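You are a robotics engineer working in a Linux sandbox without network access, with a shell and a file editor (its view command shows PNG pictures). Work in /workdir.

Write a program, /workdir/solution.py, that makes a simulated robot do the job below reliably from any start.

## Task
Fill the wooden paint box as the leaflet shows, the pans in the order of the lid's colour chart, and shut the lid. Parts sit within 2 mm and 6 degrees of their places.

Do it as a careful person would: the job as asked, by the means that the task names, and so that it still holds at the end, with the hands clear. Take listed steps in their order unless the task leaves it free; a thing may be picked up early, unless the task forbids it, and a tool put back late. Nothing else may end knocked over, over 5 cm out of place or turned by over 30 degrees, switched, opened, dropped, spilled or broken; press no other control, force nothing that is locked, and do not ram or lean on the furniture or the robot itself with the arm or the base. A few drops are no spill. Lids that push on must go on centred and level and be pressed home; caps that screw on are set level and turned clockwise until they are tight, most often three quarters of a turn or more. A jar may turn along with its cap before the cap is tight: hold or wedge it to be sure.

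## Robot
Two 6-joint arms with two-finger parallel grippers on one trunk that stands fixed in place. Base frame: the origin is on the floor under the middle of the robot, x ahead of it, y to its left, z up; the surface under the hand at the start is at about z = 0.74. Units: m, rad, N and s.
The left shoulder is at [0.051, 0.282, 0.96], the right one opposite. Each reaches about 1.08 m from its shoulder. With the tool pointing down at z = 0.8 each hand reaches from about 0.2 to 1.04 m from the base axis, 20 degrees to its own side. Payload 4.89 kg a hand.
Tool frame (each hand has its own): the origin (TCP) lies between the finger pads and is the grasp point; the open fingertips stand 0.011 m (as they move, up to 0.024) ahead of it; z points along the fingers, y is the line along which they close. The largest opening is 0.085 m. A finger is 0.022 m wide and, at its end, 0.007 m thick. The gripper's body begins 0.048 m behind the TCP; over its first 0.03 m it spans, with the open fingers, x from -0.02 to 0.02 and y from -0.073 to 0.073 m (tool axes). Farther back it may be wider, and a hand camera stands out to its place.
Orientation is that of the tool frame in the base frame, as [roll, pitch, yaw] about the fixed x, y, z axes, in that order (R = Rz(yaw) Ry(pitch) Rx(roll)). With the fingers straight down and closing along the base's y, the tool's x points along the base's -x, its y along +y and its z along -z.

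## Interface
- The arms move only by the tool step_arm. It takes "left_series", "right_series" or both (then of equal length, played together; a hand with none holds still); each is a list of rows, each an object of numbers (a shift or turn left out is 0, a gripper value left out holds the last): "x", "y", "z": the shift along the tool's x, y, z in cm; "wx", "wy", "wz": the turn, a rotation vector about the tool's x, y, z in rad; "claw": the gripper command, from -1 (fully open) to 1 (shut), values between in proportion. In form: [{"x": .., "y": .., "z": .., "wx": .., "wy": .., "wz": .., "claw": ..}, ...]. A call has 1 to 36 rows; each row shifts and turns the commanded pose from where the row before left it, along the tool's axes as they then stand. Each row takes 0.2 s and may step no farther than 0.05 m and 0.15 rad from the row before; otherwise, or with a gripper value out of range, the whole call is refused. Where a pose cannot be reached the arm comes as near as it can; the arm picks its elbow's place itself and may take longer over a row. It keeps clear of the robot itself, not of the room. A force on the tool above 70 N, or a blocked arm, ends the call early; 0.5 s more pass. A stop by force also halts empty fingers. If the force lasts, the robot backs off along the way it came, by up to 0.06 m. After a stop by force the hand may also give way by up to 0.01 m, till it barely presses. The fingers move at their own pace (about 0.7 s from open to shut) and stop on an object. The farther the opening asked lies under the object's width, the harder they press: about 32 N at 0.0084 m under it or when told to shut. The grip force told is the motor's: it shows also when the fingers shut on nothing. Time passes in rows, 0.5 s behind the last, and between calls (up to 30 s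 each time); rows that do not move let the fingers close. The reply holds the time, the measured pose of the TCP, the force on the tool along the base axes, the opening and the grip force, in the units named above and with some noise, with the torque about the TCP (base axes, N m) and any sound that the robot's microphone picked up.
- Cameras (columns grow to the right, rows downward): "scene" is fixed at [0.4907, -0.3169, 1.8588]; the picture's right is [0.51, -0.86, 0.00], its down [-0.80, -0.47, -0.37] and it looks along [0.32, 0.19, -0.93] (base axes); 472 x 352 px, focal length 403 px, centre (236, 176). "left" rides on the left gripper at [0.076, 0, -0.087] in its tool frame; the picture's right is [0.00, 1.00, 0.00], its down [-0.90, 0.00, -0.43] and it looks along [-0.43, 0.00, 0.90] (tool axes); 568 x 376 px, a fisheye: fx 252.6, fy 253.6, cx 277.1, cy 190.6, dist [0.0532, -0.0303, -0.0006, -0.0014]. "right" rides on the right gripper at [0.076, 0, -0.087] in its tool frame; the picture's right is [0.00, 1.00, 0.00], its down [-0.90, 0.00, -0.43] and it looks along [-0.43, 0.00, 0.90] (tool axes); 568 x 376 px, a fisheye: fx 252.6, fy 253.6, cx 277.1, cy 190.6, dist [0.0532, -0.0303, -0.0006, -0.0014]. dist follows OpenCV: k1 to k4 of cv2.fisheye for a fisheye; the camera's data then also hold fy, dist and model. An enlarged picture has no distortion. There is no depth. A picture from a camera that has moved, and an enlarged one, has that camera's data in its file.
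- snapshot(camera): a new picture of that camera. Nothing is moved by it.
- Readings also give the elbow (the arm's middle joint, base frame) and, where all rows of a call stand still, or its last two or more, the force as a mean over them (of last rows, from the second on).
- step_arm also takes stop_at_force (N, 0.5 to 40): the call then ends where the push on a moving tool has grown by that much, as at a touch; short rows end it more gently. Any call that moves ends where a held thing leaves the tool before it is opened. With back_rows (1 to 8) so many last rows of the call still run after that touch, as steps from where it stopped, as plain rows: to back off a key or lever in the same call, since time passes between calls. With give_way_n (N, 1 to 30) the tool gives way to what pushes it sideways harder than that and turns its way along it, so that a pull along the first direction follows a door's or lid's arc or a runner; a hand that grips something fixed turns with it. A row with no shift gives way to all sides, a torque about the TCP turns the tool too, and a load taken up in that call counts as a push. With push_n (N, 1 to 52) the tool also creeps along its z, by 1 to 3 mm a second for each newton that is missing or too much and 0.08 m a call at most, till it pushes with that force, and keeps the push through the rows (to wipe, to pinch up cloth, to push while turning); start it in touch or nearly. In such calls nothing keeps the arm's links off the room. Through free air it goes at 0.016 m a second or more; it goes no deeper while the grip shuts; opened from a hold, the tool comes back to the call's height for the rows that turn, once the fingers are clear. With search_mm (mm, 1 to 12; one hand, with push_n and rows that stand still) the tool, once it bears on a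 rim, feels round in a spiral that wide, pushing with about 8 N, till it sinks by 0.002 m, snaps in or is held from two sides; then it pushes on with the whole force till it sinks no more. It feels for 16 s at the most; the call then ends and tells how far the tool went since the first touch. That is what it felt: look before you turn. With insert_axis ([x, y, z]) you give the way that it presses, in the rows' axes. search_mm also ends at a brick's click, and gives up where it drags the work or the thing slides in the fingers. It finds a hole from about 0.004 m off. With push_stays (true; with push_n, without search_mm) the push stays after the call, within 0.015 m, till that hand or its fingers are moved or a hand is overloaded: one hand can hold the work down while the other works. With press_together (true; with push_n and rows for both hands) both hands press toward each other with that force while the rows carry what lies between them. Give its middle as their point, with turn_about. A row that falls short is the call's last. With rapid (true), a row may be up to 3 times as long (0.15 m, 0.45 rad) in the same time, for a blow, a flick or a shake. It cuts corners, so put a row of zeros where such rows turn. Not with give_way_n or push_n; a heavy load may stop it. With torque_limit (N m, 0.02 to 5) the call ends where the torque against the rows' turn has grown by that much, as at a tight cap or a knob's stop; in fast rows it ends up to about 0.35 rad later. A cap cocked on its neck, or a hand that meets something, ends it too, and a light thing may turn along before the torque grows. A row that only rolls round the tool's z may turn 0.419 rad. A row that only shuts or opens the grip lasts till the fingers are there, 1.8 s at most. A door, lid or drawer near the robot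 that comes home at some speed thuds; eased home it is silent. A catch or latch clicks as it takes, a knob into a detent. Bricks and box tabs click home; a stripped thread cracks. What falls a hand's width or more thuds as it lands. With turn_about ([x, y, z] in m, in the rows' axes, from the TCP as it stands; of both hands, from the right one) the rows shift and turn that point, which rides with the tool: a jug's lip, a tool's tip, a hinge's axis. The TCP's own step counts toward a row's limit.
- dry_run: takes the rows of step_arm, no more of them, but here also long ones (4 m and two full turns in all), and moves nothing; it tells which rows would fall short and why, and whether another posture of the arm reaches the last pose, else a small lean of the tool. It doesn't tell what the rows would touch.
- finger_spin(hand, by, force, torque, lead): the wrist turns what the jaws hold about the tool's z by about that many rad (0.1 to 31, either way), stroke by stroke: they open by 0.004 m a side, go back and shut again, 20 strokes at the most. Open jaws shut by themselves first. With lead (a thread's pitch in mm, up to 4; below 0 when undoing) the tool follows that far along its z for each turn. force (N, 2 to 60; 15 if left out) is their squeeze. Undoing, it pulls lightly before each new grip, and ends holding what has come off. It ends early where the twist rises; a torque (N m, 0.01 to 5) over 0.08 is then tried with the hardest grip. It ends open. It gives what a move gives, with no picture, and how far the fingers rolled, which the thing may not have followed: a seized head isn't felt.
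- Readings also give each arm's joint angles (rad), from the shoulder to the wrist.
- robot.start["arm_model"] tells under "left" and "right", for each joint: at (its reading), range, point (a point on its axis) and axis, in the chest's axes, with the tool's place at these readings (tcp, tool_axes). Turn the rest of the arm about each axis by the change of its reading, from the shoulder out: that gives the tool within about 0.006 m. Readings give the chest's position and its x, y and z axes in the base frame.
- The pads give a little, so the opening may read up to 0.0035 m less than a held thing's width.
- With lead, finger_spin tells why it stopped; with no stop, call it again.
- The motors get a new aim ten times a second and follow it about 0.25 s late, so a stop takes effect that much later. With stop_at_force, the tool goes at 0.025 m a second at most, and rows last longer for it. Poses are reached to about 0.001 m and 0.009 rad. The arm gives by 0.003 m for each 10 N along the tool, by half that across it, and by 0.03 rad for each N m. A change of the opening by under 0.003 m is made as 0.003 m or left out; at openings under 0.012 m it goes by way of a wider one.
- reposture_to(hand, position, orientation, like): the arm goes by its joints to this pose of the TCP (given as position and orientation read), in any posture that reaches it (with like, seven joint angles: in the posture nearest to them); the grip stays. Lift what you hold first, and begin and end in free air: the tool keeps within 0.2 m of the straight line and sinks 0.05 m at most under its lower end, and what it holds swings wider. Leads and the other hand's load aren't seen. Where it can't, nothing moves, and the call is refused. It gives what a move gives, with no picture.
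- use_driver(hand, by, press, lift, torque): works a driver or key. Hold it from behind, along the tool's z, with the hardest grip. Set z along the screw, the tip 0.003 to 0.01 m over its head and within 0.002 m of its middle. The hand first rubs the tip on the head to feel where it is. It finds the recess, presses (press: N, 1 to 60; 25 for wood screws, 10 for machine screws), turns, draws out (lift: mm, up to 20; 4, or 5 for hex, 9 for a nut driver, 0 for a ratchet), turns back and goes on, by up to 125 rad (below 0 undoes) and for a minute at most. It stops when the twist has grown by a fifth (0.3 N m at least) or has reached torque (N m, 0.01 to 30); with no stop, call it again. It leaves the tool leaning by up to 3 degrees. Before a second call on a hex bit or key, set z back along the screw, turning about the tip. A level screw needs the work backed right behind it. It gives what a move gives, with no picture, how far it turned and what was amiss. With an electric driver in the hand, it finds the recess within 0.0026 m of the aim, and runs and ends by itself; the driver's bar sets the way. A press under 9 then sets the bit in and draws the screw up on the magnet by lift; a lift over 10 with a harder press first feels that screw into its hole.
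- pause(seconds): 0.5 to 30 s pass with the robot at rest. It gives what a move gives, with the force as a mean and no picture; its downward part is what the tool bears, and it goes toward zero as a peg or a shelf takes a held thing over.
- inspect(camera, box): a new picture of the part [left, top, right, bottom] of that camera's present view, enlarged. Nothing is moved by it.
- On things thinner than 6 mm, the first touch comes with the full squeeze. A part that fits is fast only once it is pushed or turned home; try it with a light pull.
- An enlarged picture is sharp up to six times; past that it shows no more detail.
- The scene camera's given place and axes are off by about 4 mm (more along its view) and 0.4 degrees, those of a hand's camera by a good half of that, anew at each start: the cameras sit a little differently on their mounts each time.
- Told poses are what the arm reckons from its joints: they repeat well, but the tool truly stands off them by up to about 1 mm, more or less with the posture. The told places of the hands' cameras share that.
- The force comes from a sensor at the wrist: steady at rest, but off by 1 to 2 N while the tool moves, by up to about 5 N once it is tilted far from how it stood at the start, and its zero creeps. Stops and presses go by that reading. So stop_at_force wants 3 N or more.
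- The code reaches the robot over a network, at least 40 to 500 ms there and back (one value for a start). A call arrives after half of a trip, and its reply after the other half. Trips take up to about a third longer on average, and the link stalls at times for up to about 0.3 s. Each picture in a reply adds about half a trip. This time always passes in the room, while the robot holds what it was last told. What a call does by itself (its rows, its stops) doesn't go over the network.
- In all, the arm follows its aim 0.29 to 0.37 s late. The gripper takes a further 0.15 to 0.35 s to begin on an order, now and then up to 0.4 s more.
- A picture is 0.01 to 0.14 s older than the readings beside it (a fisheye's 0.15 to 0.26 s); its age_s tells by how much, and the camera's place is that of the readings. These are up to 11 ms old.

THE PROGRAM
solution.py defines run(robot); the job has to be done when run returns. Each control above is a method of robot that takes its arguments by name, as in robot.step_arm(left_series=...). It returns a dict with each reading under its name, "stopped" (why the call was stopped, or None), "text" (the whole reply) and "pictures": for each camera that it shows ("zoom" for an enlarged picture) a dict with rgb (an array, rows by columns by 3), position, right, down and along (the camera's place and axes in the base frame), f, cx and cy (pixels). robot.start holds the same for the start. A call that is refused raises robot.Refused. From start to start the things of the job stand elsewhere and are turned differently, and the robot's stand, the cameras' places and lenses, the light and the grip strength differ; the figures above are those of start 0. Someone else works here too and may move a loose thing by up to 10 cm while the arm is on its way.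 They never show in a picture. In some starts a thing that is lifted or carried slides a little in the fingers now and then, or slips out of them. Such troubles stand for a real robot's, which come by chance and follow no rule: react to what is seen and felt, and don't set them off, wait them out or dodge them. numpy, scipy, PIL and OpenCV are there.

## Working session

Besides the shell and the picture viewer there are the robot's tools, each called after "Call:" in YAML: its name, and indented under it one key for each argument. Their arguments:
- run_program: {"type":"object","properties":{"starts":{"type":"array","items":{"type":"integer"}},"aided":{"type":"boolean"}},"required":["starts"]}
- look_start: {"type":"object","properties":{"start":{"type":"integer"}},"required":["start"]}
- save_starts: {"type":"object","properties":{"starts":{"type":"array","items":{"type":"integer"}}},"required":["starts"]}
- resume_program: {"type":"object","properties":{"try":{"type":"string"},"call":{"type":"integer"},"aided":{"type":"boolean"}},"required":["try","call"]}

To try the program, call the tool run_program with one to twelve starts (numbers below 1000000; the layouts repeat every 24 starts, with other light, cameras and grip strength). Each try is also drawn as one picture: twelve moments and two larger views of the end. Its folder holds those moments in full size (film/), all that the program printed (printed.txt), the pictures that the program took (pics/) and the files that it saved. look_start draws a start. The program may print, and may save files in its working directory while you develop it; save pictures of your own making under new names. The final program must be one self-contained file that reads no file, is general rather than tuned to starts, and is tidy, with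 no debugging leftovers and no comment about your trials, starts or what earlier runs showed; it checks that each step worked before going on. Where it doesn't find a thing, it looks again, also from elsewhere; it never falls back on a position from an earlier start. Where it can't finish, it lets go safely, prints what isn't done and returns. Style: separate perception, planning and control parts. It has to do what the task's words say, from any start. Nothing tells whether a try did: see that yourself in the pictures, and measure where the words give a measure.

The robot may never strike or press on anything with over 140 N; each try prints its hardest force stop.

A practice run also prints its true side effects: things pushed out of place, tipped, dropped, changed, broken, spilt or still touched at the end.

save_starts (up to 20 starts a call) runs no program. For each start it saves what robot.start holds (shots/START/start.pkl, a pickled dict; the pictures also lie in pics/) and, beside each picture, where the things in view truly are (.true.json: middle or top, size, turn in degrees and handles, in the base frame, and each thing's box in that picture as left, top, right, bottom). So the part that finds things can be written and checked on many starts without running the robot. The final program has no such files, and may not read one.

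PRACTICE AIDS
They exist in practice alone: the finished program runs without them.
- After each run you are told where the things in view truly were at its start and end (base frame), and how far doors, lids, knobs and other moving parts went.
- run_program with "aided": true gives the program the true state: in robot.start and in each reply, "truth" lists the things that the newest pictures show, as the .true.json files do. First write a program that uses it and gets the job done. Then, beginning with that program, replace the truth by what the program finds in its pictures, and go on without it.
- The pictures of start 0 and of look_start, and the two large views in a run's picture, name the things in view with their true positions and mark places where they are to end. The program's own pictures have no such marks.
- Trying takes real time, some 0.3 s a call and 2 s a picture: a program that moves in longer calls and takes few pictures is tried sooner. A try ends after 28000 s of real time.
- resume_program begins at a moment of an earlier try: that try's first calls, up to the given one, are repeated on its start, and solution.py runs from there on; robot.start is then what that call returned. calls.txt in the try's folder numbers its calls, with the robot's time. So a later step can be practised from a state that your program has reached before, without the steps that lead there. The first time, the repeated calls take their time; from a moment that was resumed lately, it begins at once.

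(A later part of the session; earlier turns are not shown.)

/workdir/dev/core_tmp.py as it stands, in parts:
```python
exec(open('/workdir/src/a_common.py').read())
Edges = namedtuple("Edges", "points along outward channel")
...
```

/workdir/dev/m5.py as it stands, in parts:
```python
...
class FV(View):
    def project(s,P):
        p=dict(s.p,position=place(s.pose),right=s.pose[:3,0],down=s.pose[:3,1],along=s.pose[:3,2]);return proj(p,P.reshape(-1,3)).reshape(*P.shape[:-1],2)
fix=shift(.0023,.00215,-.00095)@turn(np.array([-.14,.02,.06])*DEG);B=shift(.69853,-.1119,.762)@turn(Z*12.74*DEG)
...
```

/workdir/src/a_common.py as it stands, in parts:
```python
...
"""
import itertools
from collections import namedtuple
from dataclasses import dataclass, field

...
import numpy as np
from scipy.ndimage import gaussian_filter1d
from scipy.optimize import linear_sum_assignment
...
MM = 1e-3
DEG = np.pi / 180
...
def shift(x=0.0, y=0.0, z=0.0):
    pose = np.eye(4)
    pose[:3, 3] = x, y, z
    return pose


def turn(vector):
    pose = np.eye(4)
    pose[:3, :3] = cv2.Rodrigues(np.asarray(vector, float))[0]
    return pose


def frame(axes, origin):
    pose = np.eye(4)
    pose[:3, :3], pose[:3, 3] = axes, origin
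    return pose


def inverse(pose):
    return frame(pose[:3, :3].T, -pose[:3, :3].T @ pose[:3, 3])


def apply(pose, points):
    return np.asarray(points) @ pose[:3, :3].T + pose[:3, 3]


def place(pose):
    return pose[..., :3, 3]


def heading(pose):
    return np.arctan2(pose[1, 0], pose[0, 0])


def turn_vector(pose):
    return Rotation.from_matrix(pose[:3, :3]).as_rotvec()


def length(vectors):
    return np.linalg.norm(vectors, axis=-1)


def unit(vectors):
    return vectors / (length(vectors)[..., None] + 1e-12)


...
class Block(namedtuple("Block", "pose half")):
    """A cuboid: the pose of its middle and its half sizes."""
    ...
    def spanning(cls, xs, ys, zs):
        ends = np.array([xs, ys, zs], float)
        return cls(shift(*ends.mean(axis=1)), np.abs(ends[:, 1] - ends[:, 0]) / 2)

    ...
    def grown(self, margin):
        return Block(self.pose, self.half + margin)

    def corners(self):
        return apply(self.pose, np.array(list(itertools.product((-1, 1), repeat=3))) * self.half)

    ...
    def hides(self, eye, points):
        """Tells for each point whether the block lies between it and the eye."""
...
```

View /workdir/view/a.png

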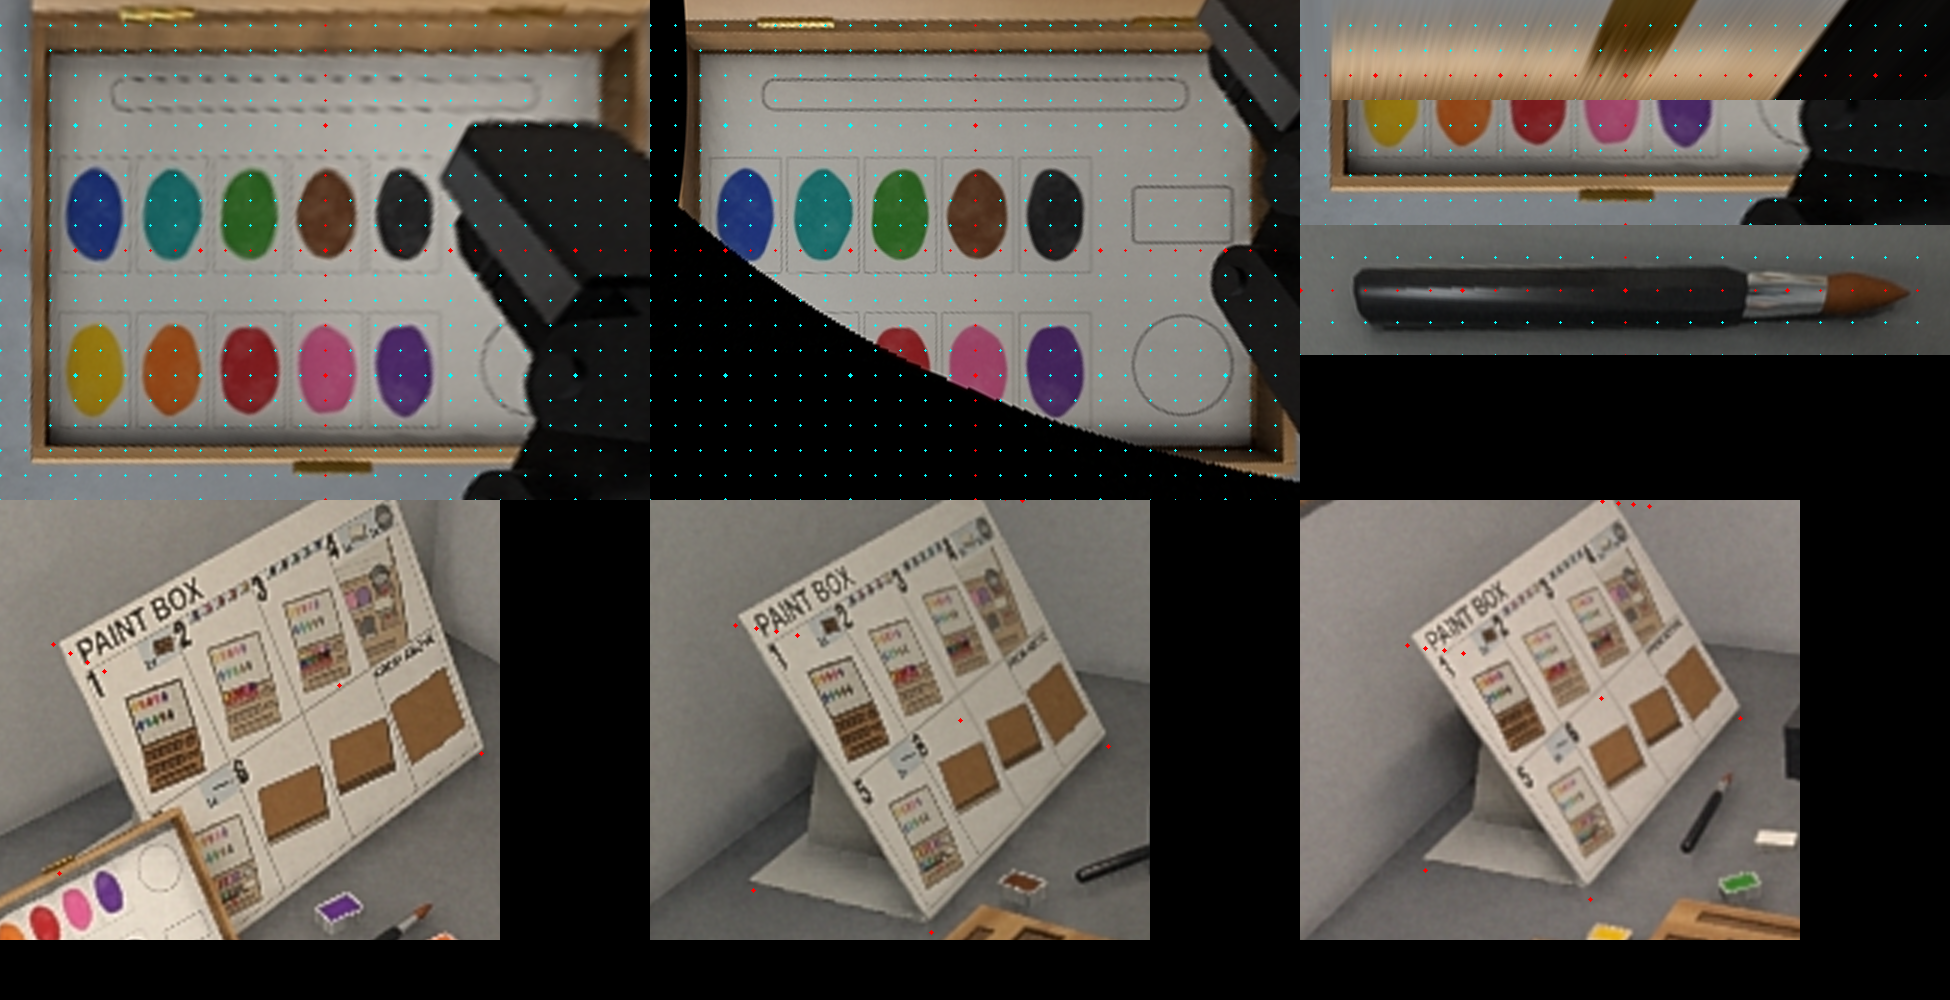

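```bash
cd /workdir; cat > src/b_shapes.py <<'E'

# ----------------------------------------------------------------------------
# The shapes of things
# ----------------------------------------------------------------------------

TABLE = 0.74
SIDES = {"left": 1, "right": -1}
DOWN = np.diag([-1.0, 1.0, -1.0, 1.0])

# A part's frame lies at its middle. In its well it has the axes of the box, and
# the fingers hold it across its y. The period is the turn that leaves it the same.
Kind = namedtuple("Kind", "name size well_depth grip_depth period")
PAN = Kind("pan", (26 * MM, 38 * MM, 16 * MM), 7 * MM, 8 * MM, np.pi)
WAX = Kind("wax block", (42 * MM, 24 * MM, 14 * MM), 5 * MM, 8 * MM, np.pi)
CUP = Kind("water cup", (44 * MM, 44 * MM, 22 * MM), 12 * MM, 9 * MM, 0.0)
BRUSH = Kind("brush", (170 * MM, 14 * MM, 14 * MM), 5 * MM, 11 * MM, 2 * np.pi)
KINDS = (PAN, WAX, CUP, BRUSH)

PAINTS = {
    "yellow": (235, 185, 25), "orange": (230, 115, 35), "red": (195, 38, 42),
    "pink": (230, 100, 155), "purple": (100, 48, 145), "blue": (35, 65, 170),
    "teal": (30, 155, 150), "green": (65, 145, 48), "brown": (115, 68, 40),
    "black": (34, 34, 36),
}

# The box's frame lies at the middle of its top face, with y toward the hinge.
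BOX = Block.spanning((-0.1175, 0.1175), (-0.085, 0.085), (-0.022, 0))
BOX_TOP = TABLE + 0.022
LID = Block.spanning((-0.1175, 0.1175), (-0.085, 0.085), (0, 0.017))
LID_OPEN, LID_UPRIGHT = 125 * DEG, 82 * DEG
CHART_DEPTH = 0.0125
PAN_WELLS = [((-92 + 31 * i) * MM, y) for y in (48 * MM, -14 * MM) for i in range(5)]
OTHER_WELLS = {WAX: (83 * MM, -14 * MM), CUP: (83 * MM, 46 * MM), BRUSH: (0.0, -62 * MM)}

# The leaflet's frame lies on the table, at the middle of the sheet's lower edge,
# with x toward its back.
SHEET_WIDTH, SHEET_HEIGHT, SHEET_SLOPE, LEAFLET_DEPTH = 0.42, 0.297, 62 * DEG, 0.2


def lid_pose(box, angle):
    hinge = BOX.half[1]
    return box @ shift(y=hinge) @ turn(-angle * X) @ shift(y=-hinge)


def leaflet_blocks(leaflet):
    across = (-SHEET_WIDTH / 2, SHEET_WIDTH / 2)
    sheet = Block.spanning((0, SHEET_HEIGHT), across, (-0.06, 0)).moved(turn(-SHEET_SLOPE * Y))
    stand = Block.spanning((0.08, LEAFLET_DEPTH), across, (0, 0.14))
    return [sheet.moved(leaflet), stand.moved(leaflet)]


def part_block(kind, pose):
    return Block(pose, np.array(kind.size) / 2)


def tip_reach(width):
    """How far the fingertips stand ahead of the TCP at this opening."""
    return np.sqrt(0.0571 ** 2 - (width / 2 - 0.0055) ** 2) - 0.0325


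def hand_blocks(width):
    """The gripper at this opening, in the tool's frame; the last block is its camera."""
    def span(*ends):
        return Block.spanning(*np.array(ends) * MM)

    def link(start, end, half_width):
        start, end = np.r_[0, start] * MM, np.r_[0, end] * MM
        along = unit(end - start)
        axes = np.column_stack([X, along, np.cross(X, along)])
        half = np.array([half_width * MM, length(end - start) / 2 + 4 * MM, 6.5 * MM])
        return Block(frame(axes, (start + end) / 2), half)

    gap, tip = width / 2 / MM, tip_reach(width) / MM
    knuckle_y, knuckle_z = min(56 + 0.3 * gap, 65), -63 - 0.5 * gap
    blocks = []
    for s in (-1, 1):
        blocks += [
            span((-7.5, 7.5), (s * gap, s * (gap + 6.5)), (tip - 4, tip)),
            span((-11, 11), (s * gap, s * (gap + 6.5)), (tip - 37.5, tip - 3.5)),
            span((-7.5, 7.5), (s * (gap + 6.5), s * (gap + 13)), (tip - 37.5, tip - 6)),
            link((s * (gap + 6), tip - 44), (s * (gap + 25), tip - 50), 15),
            link((s * (gap + 25), tip - 50), (s * knuckle_y, knuckle_z), 14),
            link((s * (gap + 7), tip - 44), (s * 13, -78), 19.5),
        ]
    body = span((-35, 35), (-15, 15), (-150, -101))
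    return blocks + [body.moved(turn(Z * angle * DEG)) for angle in (0, 45, 90, 135)] + [
        span((-15, 15), (-20, 20), (-70, -48)),
        span((-15, 15), (-41, 41), (-101, -70)),
        span((-55, -30), (-20, 20), (-120, -82)),
        Block(shift(0.081, 0, -0.099) @ turn(-25.5 * DEG * Y), np.full(3, 0.017)),
    ]


@dataclass(eq=False)
class Part:
    name: str
    kind: Kind
    seat: np.ndarray = None
    pose: np.ndarray = None
    seated: bool = False


@dataclass
class World:
    """What is known of the room. A loose part that has not been found has no pose."""
    front: float
    back: float
    right: float
    leaflet: np.ndarray
    box: np.ndarray
    lid: float = LID_OPEN
    parts: list = field(default_factory=list)

    def lid_block(self):
        return LID.moved(lid_pose(self.box, self.lid))

    def tall_blocks(self):
        return [self.lid_block()] + leaflet_blocks(self.leaflet)

    def part_blocks(self, without=None):
        return [part_block(part.kind, self.box @ part.seat if part.seated else part.pose)
                for part in self.parts
                if part is not without and (part.seated or part.pose is not None)]

E
cat > src/c_perception.py <<'E'

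# ----------------------------------------------------------------------------
# Perception
# ----------------------------------------------------------------------------

class View:
    """A picture together with the camera that took it."""

    def __init__(self, picture, pose, balance, tool=None, hand=()):
        self.pose, self.eye, self.tool, self.hand = pose, place(pose), tool, list(hand)
        self.focal = np.array([picture["f"], picture.get("fy", picture["f"])])
        self.centre = np.array([picture["cx"], picture["cy"]])
        self.fisheye = picture["dist"] if picture.get("model") == "fisheye" else None
        self.rgb = (picture["rgb"] * balance).astype(np.float32)
        self.size = np.array(self.rgb.shape[1::-1])
        most, least = self.rgb.max(axis=2), self.rgb.min(axis=2)
        self.channels = {"light": most, "white": 2 * least - most}

    def project(self, points):
        local = (points - self.eye) @ self.pose[:3, :3]
        radius = length(local[..., :2]) + 1e-12
        angle = np.minimum(np.arctan2(radius, local[..., 2]), 1.5)
        if self.fisheye is None:
            spread = np.tan(angle)
        else:
            spread = angle * np.polyval([*self.fisheye[::-1], 1], angle ** 2)
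        return self.centre + self.focal * local[..., :2] * (spread / radius)[..., None]

    def sees(self, points, blockers=()):
        """Tells for each point whether it is in the picture and not hidden."""
        pixels = self.project(points)
        seen = ((pixels > 2) & (pixels < self.size - 3)).all(axis=-1)
        if self.fisheye is not None:
            seen &= length((pixels - self.centre) / self.focal) < 1.08
        for block in [*self.hand, *blockers]:
            seen[seen] = ~block.hides(self.eye, points[seen])
        return seen

    def sample(self, image, points):
        pixels = self.project(points).astype(np.float32)
        return cv2.remap(image, pixels[..., 0], pixels[..., 1], cv2.INTER_LINEAR,
                         borderMode=cv2.BORDER_REPLICATE)

    def colour(self, points):
        return np.median(self.sample(self.rgb, points[None])[0], axis=0)

    def pixel_size(self, points):
        return length(points - self.eye) / self.focal[0]


def camera_pose(picture):
    axes = np.column_stack([picture["right"], picture["down"], picture["along"]])
    return frame(Rotation.from_matrix(axes).as_matrix(), picture["position"])


def white_balance(picture):
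    """Gains that make the grey of the table and the walls neutral."""
    rgb = picture["rgb"].reshape(-1, 3).astype(float)
    grey = np.median(rgb[(rgb.min(axis=1) > 0.65 * rgb.max(axis=1)) & (rgb.min(axis=1) > 50)], axis=0)
    return grey.mean() / grey


# --- Outlines: the edges that a thing shows to an eye, in the thing's frame ---

# Points on edges, the edges' directions and the side that is darker in the channel.
# The form is "step", "either" (a step one way or the other) or "ridge" (a bright line).
Edges = namedtuple("Edges", "points along darker channel form")


def edges(pieces, channel, form="step"):
    return Edges(*(np.concatenate(column) for column in zip(*pieces)), channel, form)


def line(start, end, darker, spacing=1.5 * MM):
    start, end = np.array(start, float), np.array(end, float)
    count = max(2, round(length(end - start) / spacing))
    points = start + np.outer((np.arange(count) + 0.5) / count, end - start)
    return points, np.tile(unit(end - start), (count, 1)), np.tile(darker, (count, 1))


def rectangle_sides(half_x, half_y, corner=2.5 * MM):
    """Start, end and outward direction of each side, short of the corners."""
    for s in (-1, 1):
        yield np.array([s * half_x, corner - half_y, 0]), np.array([s * half_x, half_y - corner, 0]), s * X
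        yield np.array([corner - half_x, s * half_y, 0]), np.array([half_x - corner, s * half_y, 0]), s * Y


def circle(centre, radius, count=48):
    angles = np.arange(count) * 2 * np.pi / count
    outward = np.column_stack([np.cos(angles), np.sin(angles), 0 * angles])
    return centre + radius * outward, np.cross(Z, outward), -outward


def box_outline(eye):
    mouths = [(well, 14.8 * MM, 20.8 * MM) for well in PAN_WELLS]
    mouths += [(OTHER_WELLS[WAX], 22.9 * MM, 13.9 * MM), (OTHER_WELLS[BRUSH], 88.5 * MM, 9.3 * MM)]
    pieces = [line(a + [*well, 0], b + [*well, 0], -out, 4 * MM)
              for well, half_x, half_y in mouths for a, b, out in rectangle_sides(half_x, half_y)]
    pieces += [line(a, b, out, 3 * MM) for a, b, out in rectangle_sides(*BOX.half[:2]) if out[1] <= 0]
    pieces.append(circle([*OTHER_WELLS[CUP], 0], 23.8 * MM, 36))
    return [edges(pieces, "light")]


def foot_edges(kind, eye, rounding):
    """The lower edges of those upright faces of a part that the eye sees well."""
    half = np.array(kind.size) / 2
    return [rounded_edge(a - half[2] * Z, b - half[2] * Z, out, -Z, rounding, eye)
            for a, b, out in rectangle_sides(*half[:2]) if unit(eye - a) @ out > 0.15]


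def rounded_edge(start, end, face, other_face, radius, eye):
    """The line along which a rounded edge between two faces bounds the thing for the eye."""
    grazed = unit(np.cross(end - start, eye - start))
    grazed *= np.sign(grazed @ (face + other_face))
    inset = radius * (grazed - face - other_face)
    return line(start + inset, end + inset, grazed)


def pan_outline(eye):
    half_x, half_y, top = np.array(PAN.size) / 2
    paint, rim = [], []
    for a, b, out in rectangle_sides(half_x - 1.5 * MM, half_y - 1.5 * MM, 1.5 * MM):
        level = top * Z - (0.8 * MM * Z if (eye - a) @ out < 0 else 0)
        paint.append(line(a + level, b + level, -out))
    for a, b, out in rectangle_sides(half_x, half_y):
        if (eye - a) @ out < 0:
            rim.append(line(a + top * Z, b + top * Z, out))
    return [edges(paint, "white"), edges(rim + foot_edges(PAN, eye, 0.5 * MM), "white")]


def wax_outline(eye):
    half_x, half_y, top = np.array(WAX.size) / 2
    rounding = 1.8 * MM
    upper = [rounded_edge(a + top * Z, b + top * Z, out, Z, rounding, eye)
             for a, b, out in rectangle_sides(half_x, half_y) if unit(eye - a) @ out <= 0.15]
    return [edges(upper + foot_edges(WAX, eye, rounding), "white")]


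def cup_outline(eye):
    radius, _, top = np.array(CUP.size) / 2
    return [edges([circle(top * Z, radius - 0.5 * MM, 72)], "light", "ridge")]


def brush_outline(eye):
    across = unit(np.cross(eye, X))
    up = np.cross(X, across)
    handle = [line(s * 7 * MM * across - 0.055 * X, s * 7 * MM * across + 0.028 * X, -s * across, 2.5 * MM)
              for s in (-1, 1)]
    for x, rise, inward in ((-0.085, 5 * MM, X), (0.035, 5 * MM, -X)):
        middle = x * X + (-rise if eye[0] < x < 0 else rise) * up
        handle.append(line(middle - 2 * MM * across, middle + 2 * MM * across, inward, 0.3 * MM))
    return [edges(handle, "light")]


def finger_outline(width):
    tip, pieces = tip_reach(width), []
    for s in (-1, 1):
        y = s * (width / 2 - 0.1 * MM)
        pieces += [line([-5 * MM, y, tip], [5 * MM, y, tip], -Z, 0.5 * MM),
                   line([-0.011, y, tip - 0.006], [-0.011, y, tip - 0.03], X, MM),
                   line([0.0101, y + s * MM, tip - 0.0021], [0.0101, y + s * 5 * MM, tip - 0.0021], -Z, 0.3 * MM)]
    return [edges(pieces, "light")]


def leaflet_outline(eye):
    sheet = turn(-SHEET_SLOPE * Y) @ shift(SHEET_HEIGHT / 2)
    return [edges([line(apply(sheet, a), apply(sheet, b), sheet[:3, :3] @ out, 8 * MM)
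                   for a, b, out in rectangle_sides(SHEET_HEIGHT / 2, SHEET_WIDTH / 2)], "light")]


OUTLINES = {PAN: pan_outline, WAX: wax_outline, CUP: cup_outline, BRUSH: brush_outline}


# --- Fitting an outline to a picture ---

# support: the share of the visible outline that lies on edges; shown: the share that is visible.
Fit = namedtuple("Fit", "pose support shown")


def find_edges(view, pose, group, reach, blockers):
    """For each visible point: the point, the way across its edge, and how far off the picture's edge is."""
    points = apply(pose, group.points)
    seen = view.sees(points, blockers)
    if not seen.any():
        return np.empty((0, 3)), np.empty((0, 3)), np.empty(0)
    points, axes = points[seen], pose[:3, :3]
    across = unit(np.cross(group.along[seen] @ axes.T, points - view.eye))
    across *= np.sign((across * (group.darker[seen] @ axes.T)).sum(axis=1))[:, None]
    step = np.median(view.pixel_size(points)) / 2
    reach = max(reach, 3 * step)
    count = int(reach / step) + 4
    offsets = np.arange(-count, count + 1) * step
    probes = points[:, None] + offsets[:, None] * across[:, None]
    profile = view.sample(view.channels[group.channel], probes)
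    if group.form == "ridge":
        sigma = max(1.5, 0.35 * MM / step)
        strength = -gaussian_filter1d(profile, sigma, axis=1, order=2, mode="nearest") * sigma ** 2
    else:
        strength = -gaussian_filter1d(profile, 1.5, axis=1, order=1, mode="nearest")
    if group.form == "either":
        strength = np.abs(strength)
    strength /= view.sample(view.channels["light"], probes).mean(axis=1, keepdims=True) + 20
    before, here, after = strength[:, :-2], strength[:, 1:-1], strength[:, 2:]
    peaks = np.where((here >= before) & (here > after) & (here > 0.012), here, 0)
    best = (np.arange(len(points)),
            (np.sqrt(peaks) * np.exp(-0.5 * (offsets[1:-1] / reach) ** 2)).argmax(axis=1))
    bend = np.minimum(before[best] - 2 * here[best] + after[best], -1e-9)
    found = offsets[1:-1][best[1]] + step * (before[best] - after[best]) / (2 * bend)
    return group.points[seen], across @ axes, np.where(peaks[best] > 0, found, np.nan)


def fit(view, outline, guess, slack, reach, blockers=()):
    """Moves an outline from the guess onto the picture's edges, which are within reach of it.

    slack is how far the guess may be off: along, then about, each of the thing's axes.
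    """
    stiffness = 1 / (np.array(slack) + 1e-6) ** 2
    pixel = view.pixel_size(place(guess))
    tolerance = max(0.45 * MM, 0.9 * pixel)
    moved, pose = np.zeros(6), guess
    for span in (*np.geomspace(reach, 1.5 * tolerance, 4), 1.5 * tolerance):
        groups = outline(apply(inverse(pose), view.eye))
        found = [find_edges(view, pose, group, span, blockers) for group in groups]
        points, across, offsets = (np.concatenate(column) for column in zip(*found))
        valid = np.isfinite(offsets)
        if valid.sum() < 8:
            return Fit(guess, 0.0, 0.0)
        slopes = np.hstack([across, np.cross(points, across)])[valid]
        change = np.zeros(6)
        for scale in np.geomspace(2 * span, max(span / 3, tolerance), 6):
            errors = offsets[valid] - slopes @ change
            weighted = slopes.T / (tolerance * (1 + (errors / scale) ** 2)) ** 2
            change = np.linalg.solve(weighted @ slopes + np.diag(stiffness),
                                     weighted @ offsets[valid] - stiffness * moved)
        moved += change
        pose = pose @ shift(*change[:3]) @ turn(change[3:])
    return Fit(pose, (np.abs(errors) < tolerance).sum() / len(points),
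               len(points) / sum(len(group.points) for group in groups))


def level_slack(distance, angle):
    return distance, distance, 0, 0, 0, angle


def free_slack(distance, angle):
    return (distance,) * 3 + (angle,) * 3


# --- Searching a level plane for an outline ---

class Plan:
    """A picture redrawn on a square of a level plane, as if seen from above."""

    def __init__(self, view, middle, radius, cell, blockers=()):
        self.view, self.cell = view, cell
        steps = np.arange(-radius, radius, cell)
        self.points = middle + steps[:, None, None] * X + steps[None, :, None] * Y
        coarse = view.sees(self.points[1::3, 1::3], blockers).astype(np.float32)
        self.seen = cv2.resize(coarse, self.points.shape[:2]) > 0.9
        blur = 0.4 * cell / view.pixel_size(middle) + 0.01
        stack = cv2.GaussianBlur(np.dstack(list(view.channels.values())), (0, 0), blur)
        self.channels = dict(zip(view.channels, cv2.split(view.sample(stack, self.points))))

    def directions(self, channel, signed):
        """The way to the darker side at each cell as a complex number, near 1 long on an edge."""
        smooth = cv2.GaussianBlur(self.channels[channel], (0, 0), 0.7)
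        along_x, along_y = np.gradient(smooth)
        slope = -(along_x + 1j * along_y)
        faint = 0.025 * (cv2.blur(self.channels["light"], (15, 15)) + 20)
        ways = slope / np.hypot(np.abs(slope), faint) * self.seen
        return ways if signed else ways * slope / (np.abs(slope) + 1e-6)

    def matches(self, group, period, least, most):
        """The poses on the plane where the edges match best, at most so many, best first."""
        signed = group.form == "step"
        spectrum = fft.fft2(self.directions(group.channel, signed))
        spots = (group.points[:, 0] + 1j * group.points[:, 1]) / self.cell
        ways = group.darker[:, 0] + 1j * group.darker[:, 1]
        angles = np.linspace(0, period, max(1, round(period * np.abs(spots).max() / 2.5)), endpoint=False)
        best, best_angle = np.zeros(self.seen.shape), np.zeros(self.seen.shape)
        for angle in angles:
            spin = np.exp(1j * angle)
            stencil = np.zeros(self.seen.shape, np.complex64)
            cells = np.round(spots * spin)
            np.add.at(stencil, (cells.real.astype(int), cells.imag.astype(int)),
                      (ways * spin) ** (1 if signed else 2) / len(spots))
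            score = fft.ifft2(spectrum * fft.fft2(stencil).conj()).real
            best_angle[score > best] = angle
            best = np.maximum(best, score)
        rows, columns = np.nonzero((best >= cv2.dilate(best, np.ones((9, 9)))) & (best > least))
        return [shift(*self.points[rows[i], columns[i]]) @ turn(best_angle[rows[i], columns[i]] * Z)
                for i in np.argsort(-best[rows, columns])[:most]]


def patch(half_x, half_y, z=0.0):
    return np.array([(x, y, z) for x in np.linspace(-half_x, half_x, 5) for y in np.linspace(-half_y, half_y, 5)])


def footprint(view, height):
    """The point at this height around which a view shows the most."""
    ahead = view.pose[:3, 2] if view.tool is None else unit(view.pose[:3, 2] - 0.4 * view.pose[:3, 1])
    return view.eye + ahead * (height - view.eye[2]) / min(ahead[2], -0.3) * [1, 1, 0] + (height - view.eye[2]) * Z


# --- The room and the box ---

def calibrated_mount(view, width):
    """The camera's true pose in the tool's frame, from where the fingertips show; None if they don't."""
    view.hand = []
    found = fit(view, lambda eye: finger_outline(width), view.tool, free_slack(4 * MM, 0.1 * DEG), 7 * MM)
    return inverse(found.pose) @ view.pose if found.support > 0.75 else None


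def table_edge(views, normal, candidates, stretch):
    """Of the candidate positions along the normal, that of the straight border of the table."""
    points = TABLE * Z + candidates[:, None, None] * normal + np.linspace(*stretch, 40)[:, None] * (X + Y - normal)
    total, count = np.zeros(len(candidates)), np.full(len(candidates), 15.0)
    for view in views:
        before, after = (view.sample(view.channels["white"], points + s * 0.008 * normal) for s in (-1, 1))
        seen = view.sees(points)
        total += (np.tanh((after - before) / 12) * seen).sum(axis=1)
        count += seen.sum(axis=1)
    return candidates[np.abs(total / count).argmax()]


def table_borders(views):
    """The x of the table's front edge and of the wall behind it, and the y of the wall to its right."""
    return (table_edge(views, X, np.arange(0.3, 0.6, 0.004), (-0.4, 0.4)),
            table_edge(views, X, np.arange(1.1, 1.4, 0.004), (0.0, 0.5)),
            table_edge(views, Y, np.arange(-1.0, -0.6, 0.004), (0.5, 0.9)))


def find_leaflet(views):
    """The pose at which the sheet's border stands out best in all the views; None if it doesn't."""
    group, = leaflet_outline(None)
    points, darker = group.points[::4], group.darker[::4]

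    def best_of(xs, ys, angles, gap):
        origins = np.array([(x, y, TABLE) for x in xs for y in ys])
        choices = []
        for angle in angles:
            spin = turn(angle * Z)
            border = origins[:, None] + apply(spin, points)
            total, count = 0, 20
            for view in views:
                inner, outer = (view.sample(view.channels["light"], border + s * gap * apply(spin, darker))
                                for s in (-1, 1))
                seen = view.frames(border) & (np.minimum(inner, outer) > 45)
                total += (np.tanh((inner - outer) / 25) * seen).sum(axis=1)
                count += seen.sum(axis=1)
            best = (total / count).argmax()
            choices.append(((total / count)[best], *origins[best, :2], angle))
        return max(choices)

    _, x, y, angle = best_of(np.arange(0.8, 1.15, 0.015), np.arange(-0.7, 0.5, 0.02),
                             np.arange(-20, 21, 5) * DEG, 0.012)
    near = np.arange(-0.02, 0.021, 0.004)
    score, x, y, angle = best_of(x + near, y + near, angle + np.arange(-4, 5) * DEG, 0.005)
    return shift(x, y, TABLE) @ turn(angle * Z) if score > 0.3 else None


def find_box(views, contents=()):
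    """The pose of the open box, anywhere in the views; contents are blocks in its frame."""
    fits = []
    for view in views:
        plan = Plan(view, footprint(view, BOX_TOP), 0.4, 2.5 * MM)
        for guess in plan.matches(box_outline(None)[0], 2 * np.pi, 0.08, 4):
            blockers = [LID.moved(lid_pose(guess, LID_OPEN))] + [block.moved(guess) for block in contents]
            found = fit(view, box_outline, guess, level_slack(0.01, 3 * DEG), 4 * MM, blockers)
            if found.support > 0.6 and found.shown > 0.3:
                fits.append((found.support * found.shown / view.pixel_size(place(guess)), found.pose))
    return max(fits, key=lambda entry: entry[0])[1] if fits else None


def chart_colours(views, box, angle):
    """The colour of each spot of the lid's chart, lit so that the card is white; NaN where none is seen."""
    lid = lid_pose(box, angle)
    colours, sharpness = np.full((len(PAN_WELLS), 3), np.nan), np.zeros(len(PAN_WELLS))
    for i, (x, y) in enumerate(PAN_WELLS):
        spot = apply(lid @ shift(x, -y, CHART_DEPTH), patch(5 * MM, 9 * MM))
        card = apply(lid @ shift(x, -0.017, CHART_DEPTH), patch(8 * MM, 4 * MM))
        for view in views:
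            facing = unit(spot[12] - view.eye) @ lid[:3, 2]
            detail = facing / view.pixel_size(spot[12])
            if facing > 0.4 and detail > sharpness[i] and view.sees(np.vstack([spot, card])).all():
                colours[i], sharpness[i] = view.colour(spot) * 235 / (view.colour(card).mean() + 1), detail
    return colours


def paint_distances(colour):
    """How unlike each of the paints a colour is; its lightness counts for little."""
    def features(rgb):
        rgb = np.asarray(rgb, float) + 4
        return np.r_[rgb / rgb.sum(), 0.12 * np.log(rgb.max())]
    return np.array([length(features(colour) - features(paint)) for paint in PAINTS.values()])


def read_chart(views, box, angle):
    """The names of the paints in the order of the wells; None if the chart can't be read."""
    colours = chart_colours(views, box, angle)
    if np.isnan(colours).any():
        return None
    distances = np.array([paint_distances(colour) for colour in colours])
    spots, paints = linear_sum_assignment(distances)
    return [list(PAINTS)[i] for i in paints] if distances[spots, paints].mean() < 0.12 else None


# --- The parts ---

Sighting = namedtuple("Sighting", "name pose quality")


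def identify(view, kind, pose):
    """The name of the part that shows at this pose; None if it doesn't look like one of its kind."""
    def colour(x, half_x, half_y):
        return view.colour(apply(pose @ shift(x), patch(half_x, half_y, kind.size[2] / 2)))

    half_x, half_y, top = np.array(kind.size) / 2
    around = np.vstack([line(a, b, out, 5 * MM)[0] for a, b, out in rectangle_sides(half_x + 0.012, half_y + 0.012)])
    ground = view.colour(apply(pose, around))
    if kind is PAN:
        rim = np.vstack([line(a, b, out)[0] for a, b, out in rectangle_sides(half_x - 0.7 * MM, half_y - 0.7 * MM)])
        white, paint = view.colour(apply(pose, rim + top * Z)), colour(0, 7 * MM, 12 * MM)
        distances = paint_distances(paint * 215 / max(white.max(), 1.8 * ground.min(), 1))
        if distances.min() < 0.16 and white.min() > 0.45 * white.max() and white.min() > 0.7 * ground.min():
            return list(PAINTS)[distances.argmin()] + " pan"
    elif kind is WAX:
        face = colour(0, 15 * MM, 7 * MM)
        if face.min() > 0.75 * face.max() and face.min() > 1.3 * ground.min():
            return kind.name
    elif kind is CUP:
        inside = colour(0, 13 * MM, 13 * MM)
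        if inside.min() > 0.65 * inside.max():
            return kind.name
    else:
        axis = [view.colour(apply(pose @ shift(x), patch(half, 2 * MM))) for x, half in ((-0.025, 0.05), (0.067, 0.004))]
        handle, hair = axis
        hair_shown = view.sees(apply(pose, [0.067 * X]))[0]
        if handle.max() < 0.65 * ground.max() and (hair[0] > 1.4 * hair[2] or not hair_shown):
            return kind.name
    return None


def find_parts(view, middle, radius, blockers, kinds=KINDS, floor=TABLE):
    """The parts that stand level on the floor within a radius of the middle."""
    sightings = []
    cell = np.clip(view.pixel_size(middle), MM, 1.5 * MM)
    for kind in kinds:
        outline, top = OUTLINES[kind], kind.size[2] / 2
        group = outline(10 * Z)[0]
        rise = group.points[:, 2].mean()
        plan = Plan(view, np.r_[middle[:2], floor + top + rise], radius + kind.size[0] / 2, cell, blockers)
        for match in plan.matches(group, kind.period, 0.3, 14 if kind is PAN else 4):
            found = fit(view, outline, match @ shift(z=-rise), level_slack(4 * MM, 8 * DEG * (kind is not CUP)),
                        2.5 * MM, blockers)
            name = identify(view, kind, found.pose) if found.support > 0.55 and found.shown > 0.6 else None
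            if name:
                quality = found.support * found.shown / (view.pixel_size(place(found.pose)) + MM)
                sightings.append(Sighting(name, found.pose, quality))
    return sightings

E
python3 - <<'E'
import re
s=open('/workdir/src/c_perception.py').read()
s=s.replace('''    def sees(self, points, blockers=()):
        """Tells for each point whether it is in the picture and not hidden."""
        pixels = self.project(points)
        seen = ((pixels > 2) & (pixels < self.size - 3)).all(axis=-1)
        if self.fisheye is not None:
            seen &= length((pixels - self.centre) / self.focal) < 1.08
''','''    def frames(self, points):
        """Tells for each point whether it lies within the picture."""
        pixels = self.project(points)
        inside = ((pixels > 2) & (pixels < self.size - 3)).all(axis=-1)
        return inside if self.fisheye is None else inside & (length((pixels - self.centre) / self.focal) < 1.08)

    def sees(self, points, blockers=()):
        """Tells for each point whether it lies within the picture and isn't hidden."""
        seen = self.frames(points)
''')
open('/workdir/src/c_perception.py','w').write(s)
s=open('/workdir/src/a_common.py').read()
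s=s.replace("from scipy.ndimage","from scipy import fft\nfrom scipy.ndimage").replace("import itertools\n","import functools\nimport heapq\nimport itertools\n").replace("import dataclass, field","import dataclass, field, replace")
open('/workdir/src/a_common.py','w').write(s)
E
cat > dev/t1.py <<'E'
import pickle,time
for f in 'a_common b_shapes c_perception'.split(): exec(open(f'/workdir/src/{f}.py').read())
np.set_printoptions(precision=4,suppress=True,linewidth=160)
S=pickle.load(open('shots/7/start.pkl','rb'));L=pickle.load(open('runs/008_start7/log.pkl','rb'))
told={};mount={};bal={c:white_balance(p) for c,p in S['pictures'].items()}
for h in SIDES:
    m=S['arm_model'][h];told[h]=inverse(frame(Rotation.from_matrix(np.array(m['tool_axes']).T).as_matrix(),np.array(m['tcp'])+S['chest position']))@camera_pose(S['pictures'][h]);mount[h]=told[h]
def mk(l):
    h=l['cam'];tool=camera_pose(l['pic'])@inverse(told[h])
    return View(l['pic'],tool@mount[h],bal[h],tool,[b.grown(MM).moved(tool) for b in hand_blocks(l['read'][h+'_width'])[:-1]])
for l in L:
    if l['tag']=='fingers':
        h=l['cam'];v=mk(l);mount[h]=calibrated_mount(v,l['read'][h+'_width']);d=inverse(told[h])@mount[h];print(h,place(d)*1000,turn_vector(d)/DEG)
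        v=mk(l);v.hand=[];print(np.round(find_edges(v,v.tool,finger_outline(.085)[0],MM,[])[2][::6]*1000,2))
V=[mk(l) for l in L if l['tag']=='survey']
if __name__=='__main__':
    sc=View(S['pictures']['scene'],camera_pose(S['pictures']['scene']),bal['scene'])
    t=time.time();print(table_borders(V+[sc]),time.time()-t)
    lf=find_leaflet(V+[sc]);print(place(lf@shift(.0965)),heading(lf)/DEG,time.time()-t)
    box=find_box(V);print(place(box),heading(box)/DEG,time.time()-t)
    print(chart_colours(V,box,LID_OPEN).round().tolist(),read_chart(V,box,LID_OPEN),time.time()-t)
    W=World(0,0,0,lf,box)
    for v in V:
        print([(s.name,(place(s.pose)[:2]*1000).round().astype(int).tolist(),round(heading(s.pose)/DEG),round(s.quality)) for s in find_parts(v,footprint(v,TABLE),.3,W.tall_blocks()+[BOX.moved(box)])],round(time.time()-t))
E
python3 dev/t1.py
```

```text
left [-0.6387  0.307   3.2345] [0.0053 0.0006 0.0065]
[0.07 0.1  0.08 0.1  0.1  0.13 0.15 0.12 0.16 0.09 0.08 0.08 0.08 0.16 0.15 0.14 0.11 0.08 0.09]
right [ 0.822   1.4798 -0.0936] [0.0059 0.013  0.0323]
[0.12 0.12 0.09 0.12 0.14 0.1  0.1  0.12 0.15 0.07 0.04 0.1  0.08 0.1  0.18 0.15 0.16 0.04 0.01]
(np.float64(0.4520000000000001), np.float64(1.2440000000000002), np.float64(-0.6959999999999997)) 0.1646900177001953
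[ 1.1065 -0.3097  0.74  ] -1.0 2.9335455894470215
[0.7746 0.0068 0.762 ] -0.3438577340939881 7.2883522510528564
[[241.0, 190.0, 28.0], [227.0, 111.0, 38.0], [195.0, 55.0, 55.0], [227.0, 100.0, 150.0], [115.0, 69.0, 143.0], [54.0, 80.0, 174.0], [47.0, 161.0, 156.0], [75.0, 148.0, 56.0], [131.0, 84.0, 56.0], [55.0, 53.0, 52.0]] ['yellow', 'orange', 'red', 'pink', 'purple', 'blue', 'teal', 'green', 'brown', 'black'] 7.349199056625366
[('pink pan', [577, 217], 79, 370)] 13
[('black pan', [933, 144], 77, 386), ('yellow pan', [942, -11], 85, 203), ('brush', [833, 119], 180, 221), ('brush', [814, 119], 180, 235), ('brush', [842, 119], 179, 257)] 19
[('green pan', [852, -134], 132, 364), ('yellow pan', [941, -13], 87, 249), ('black pan', [932, 142], 75, 230), ('wax block', [845, -228], 10, 305), ('brush', [940, -272], -86, 362)] 23
[('pink pan', [573, 219], 78, 232), ('brown pan', [620, -121], 89, 271)] 29
[('orange pan', [826, -336], 31, 212), ('purple pan', [855, -442], 134, 233), ('brown pan', [626, -122], 90, 250), ('water cup', [698, -341], 0, 376)] 35
[('purple pan', [853, -441], 133, 450), ('green pan', [854, -130], 132, 265), ('brush', [942, -269], -86, 418)] 40
[('orange pan', [825, -334], 31, 354), ('green pan', [854, -128], 132, 403), ('purple pan', [852, -440], 133, 329), ('black pan', [934, 146], 76, 208), ('wax block', [847, -223], 10, 321), ('brush', [942, -267], -86, 416)] 46
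[('teal pan', [697, -203], 144, 308), ('green pan', [853, -130], 133, 216), ('brown pan', [624, -119], 89, 362), ('water cup', [685, -327], 0, 286), ('water cup', [697, -340], 0, 271)] 53
```

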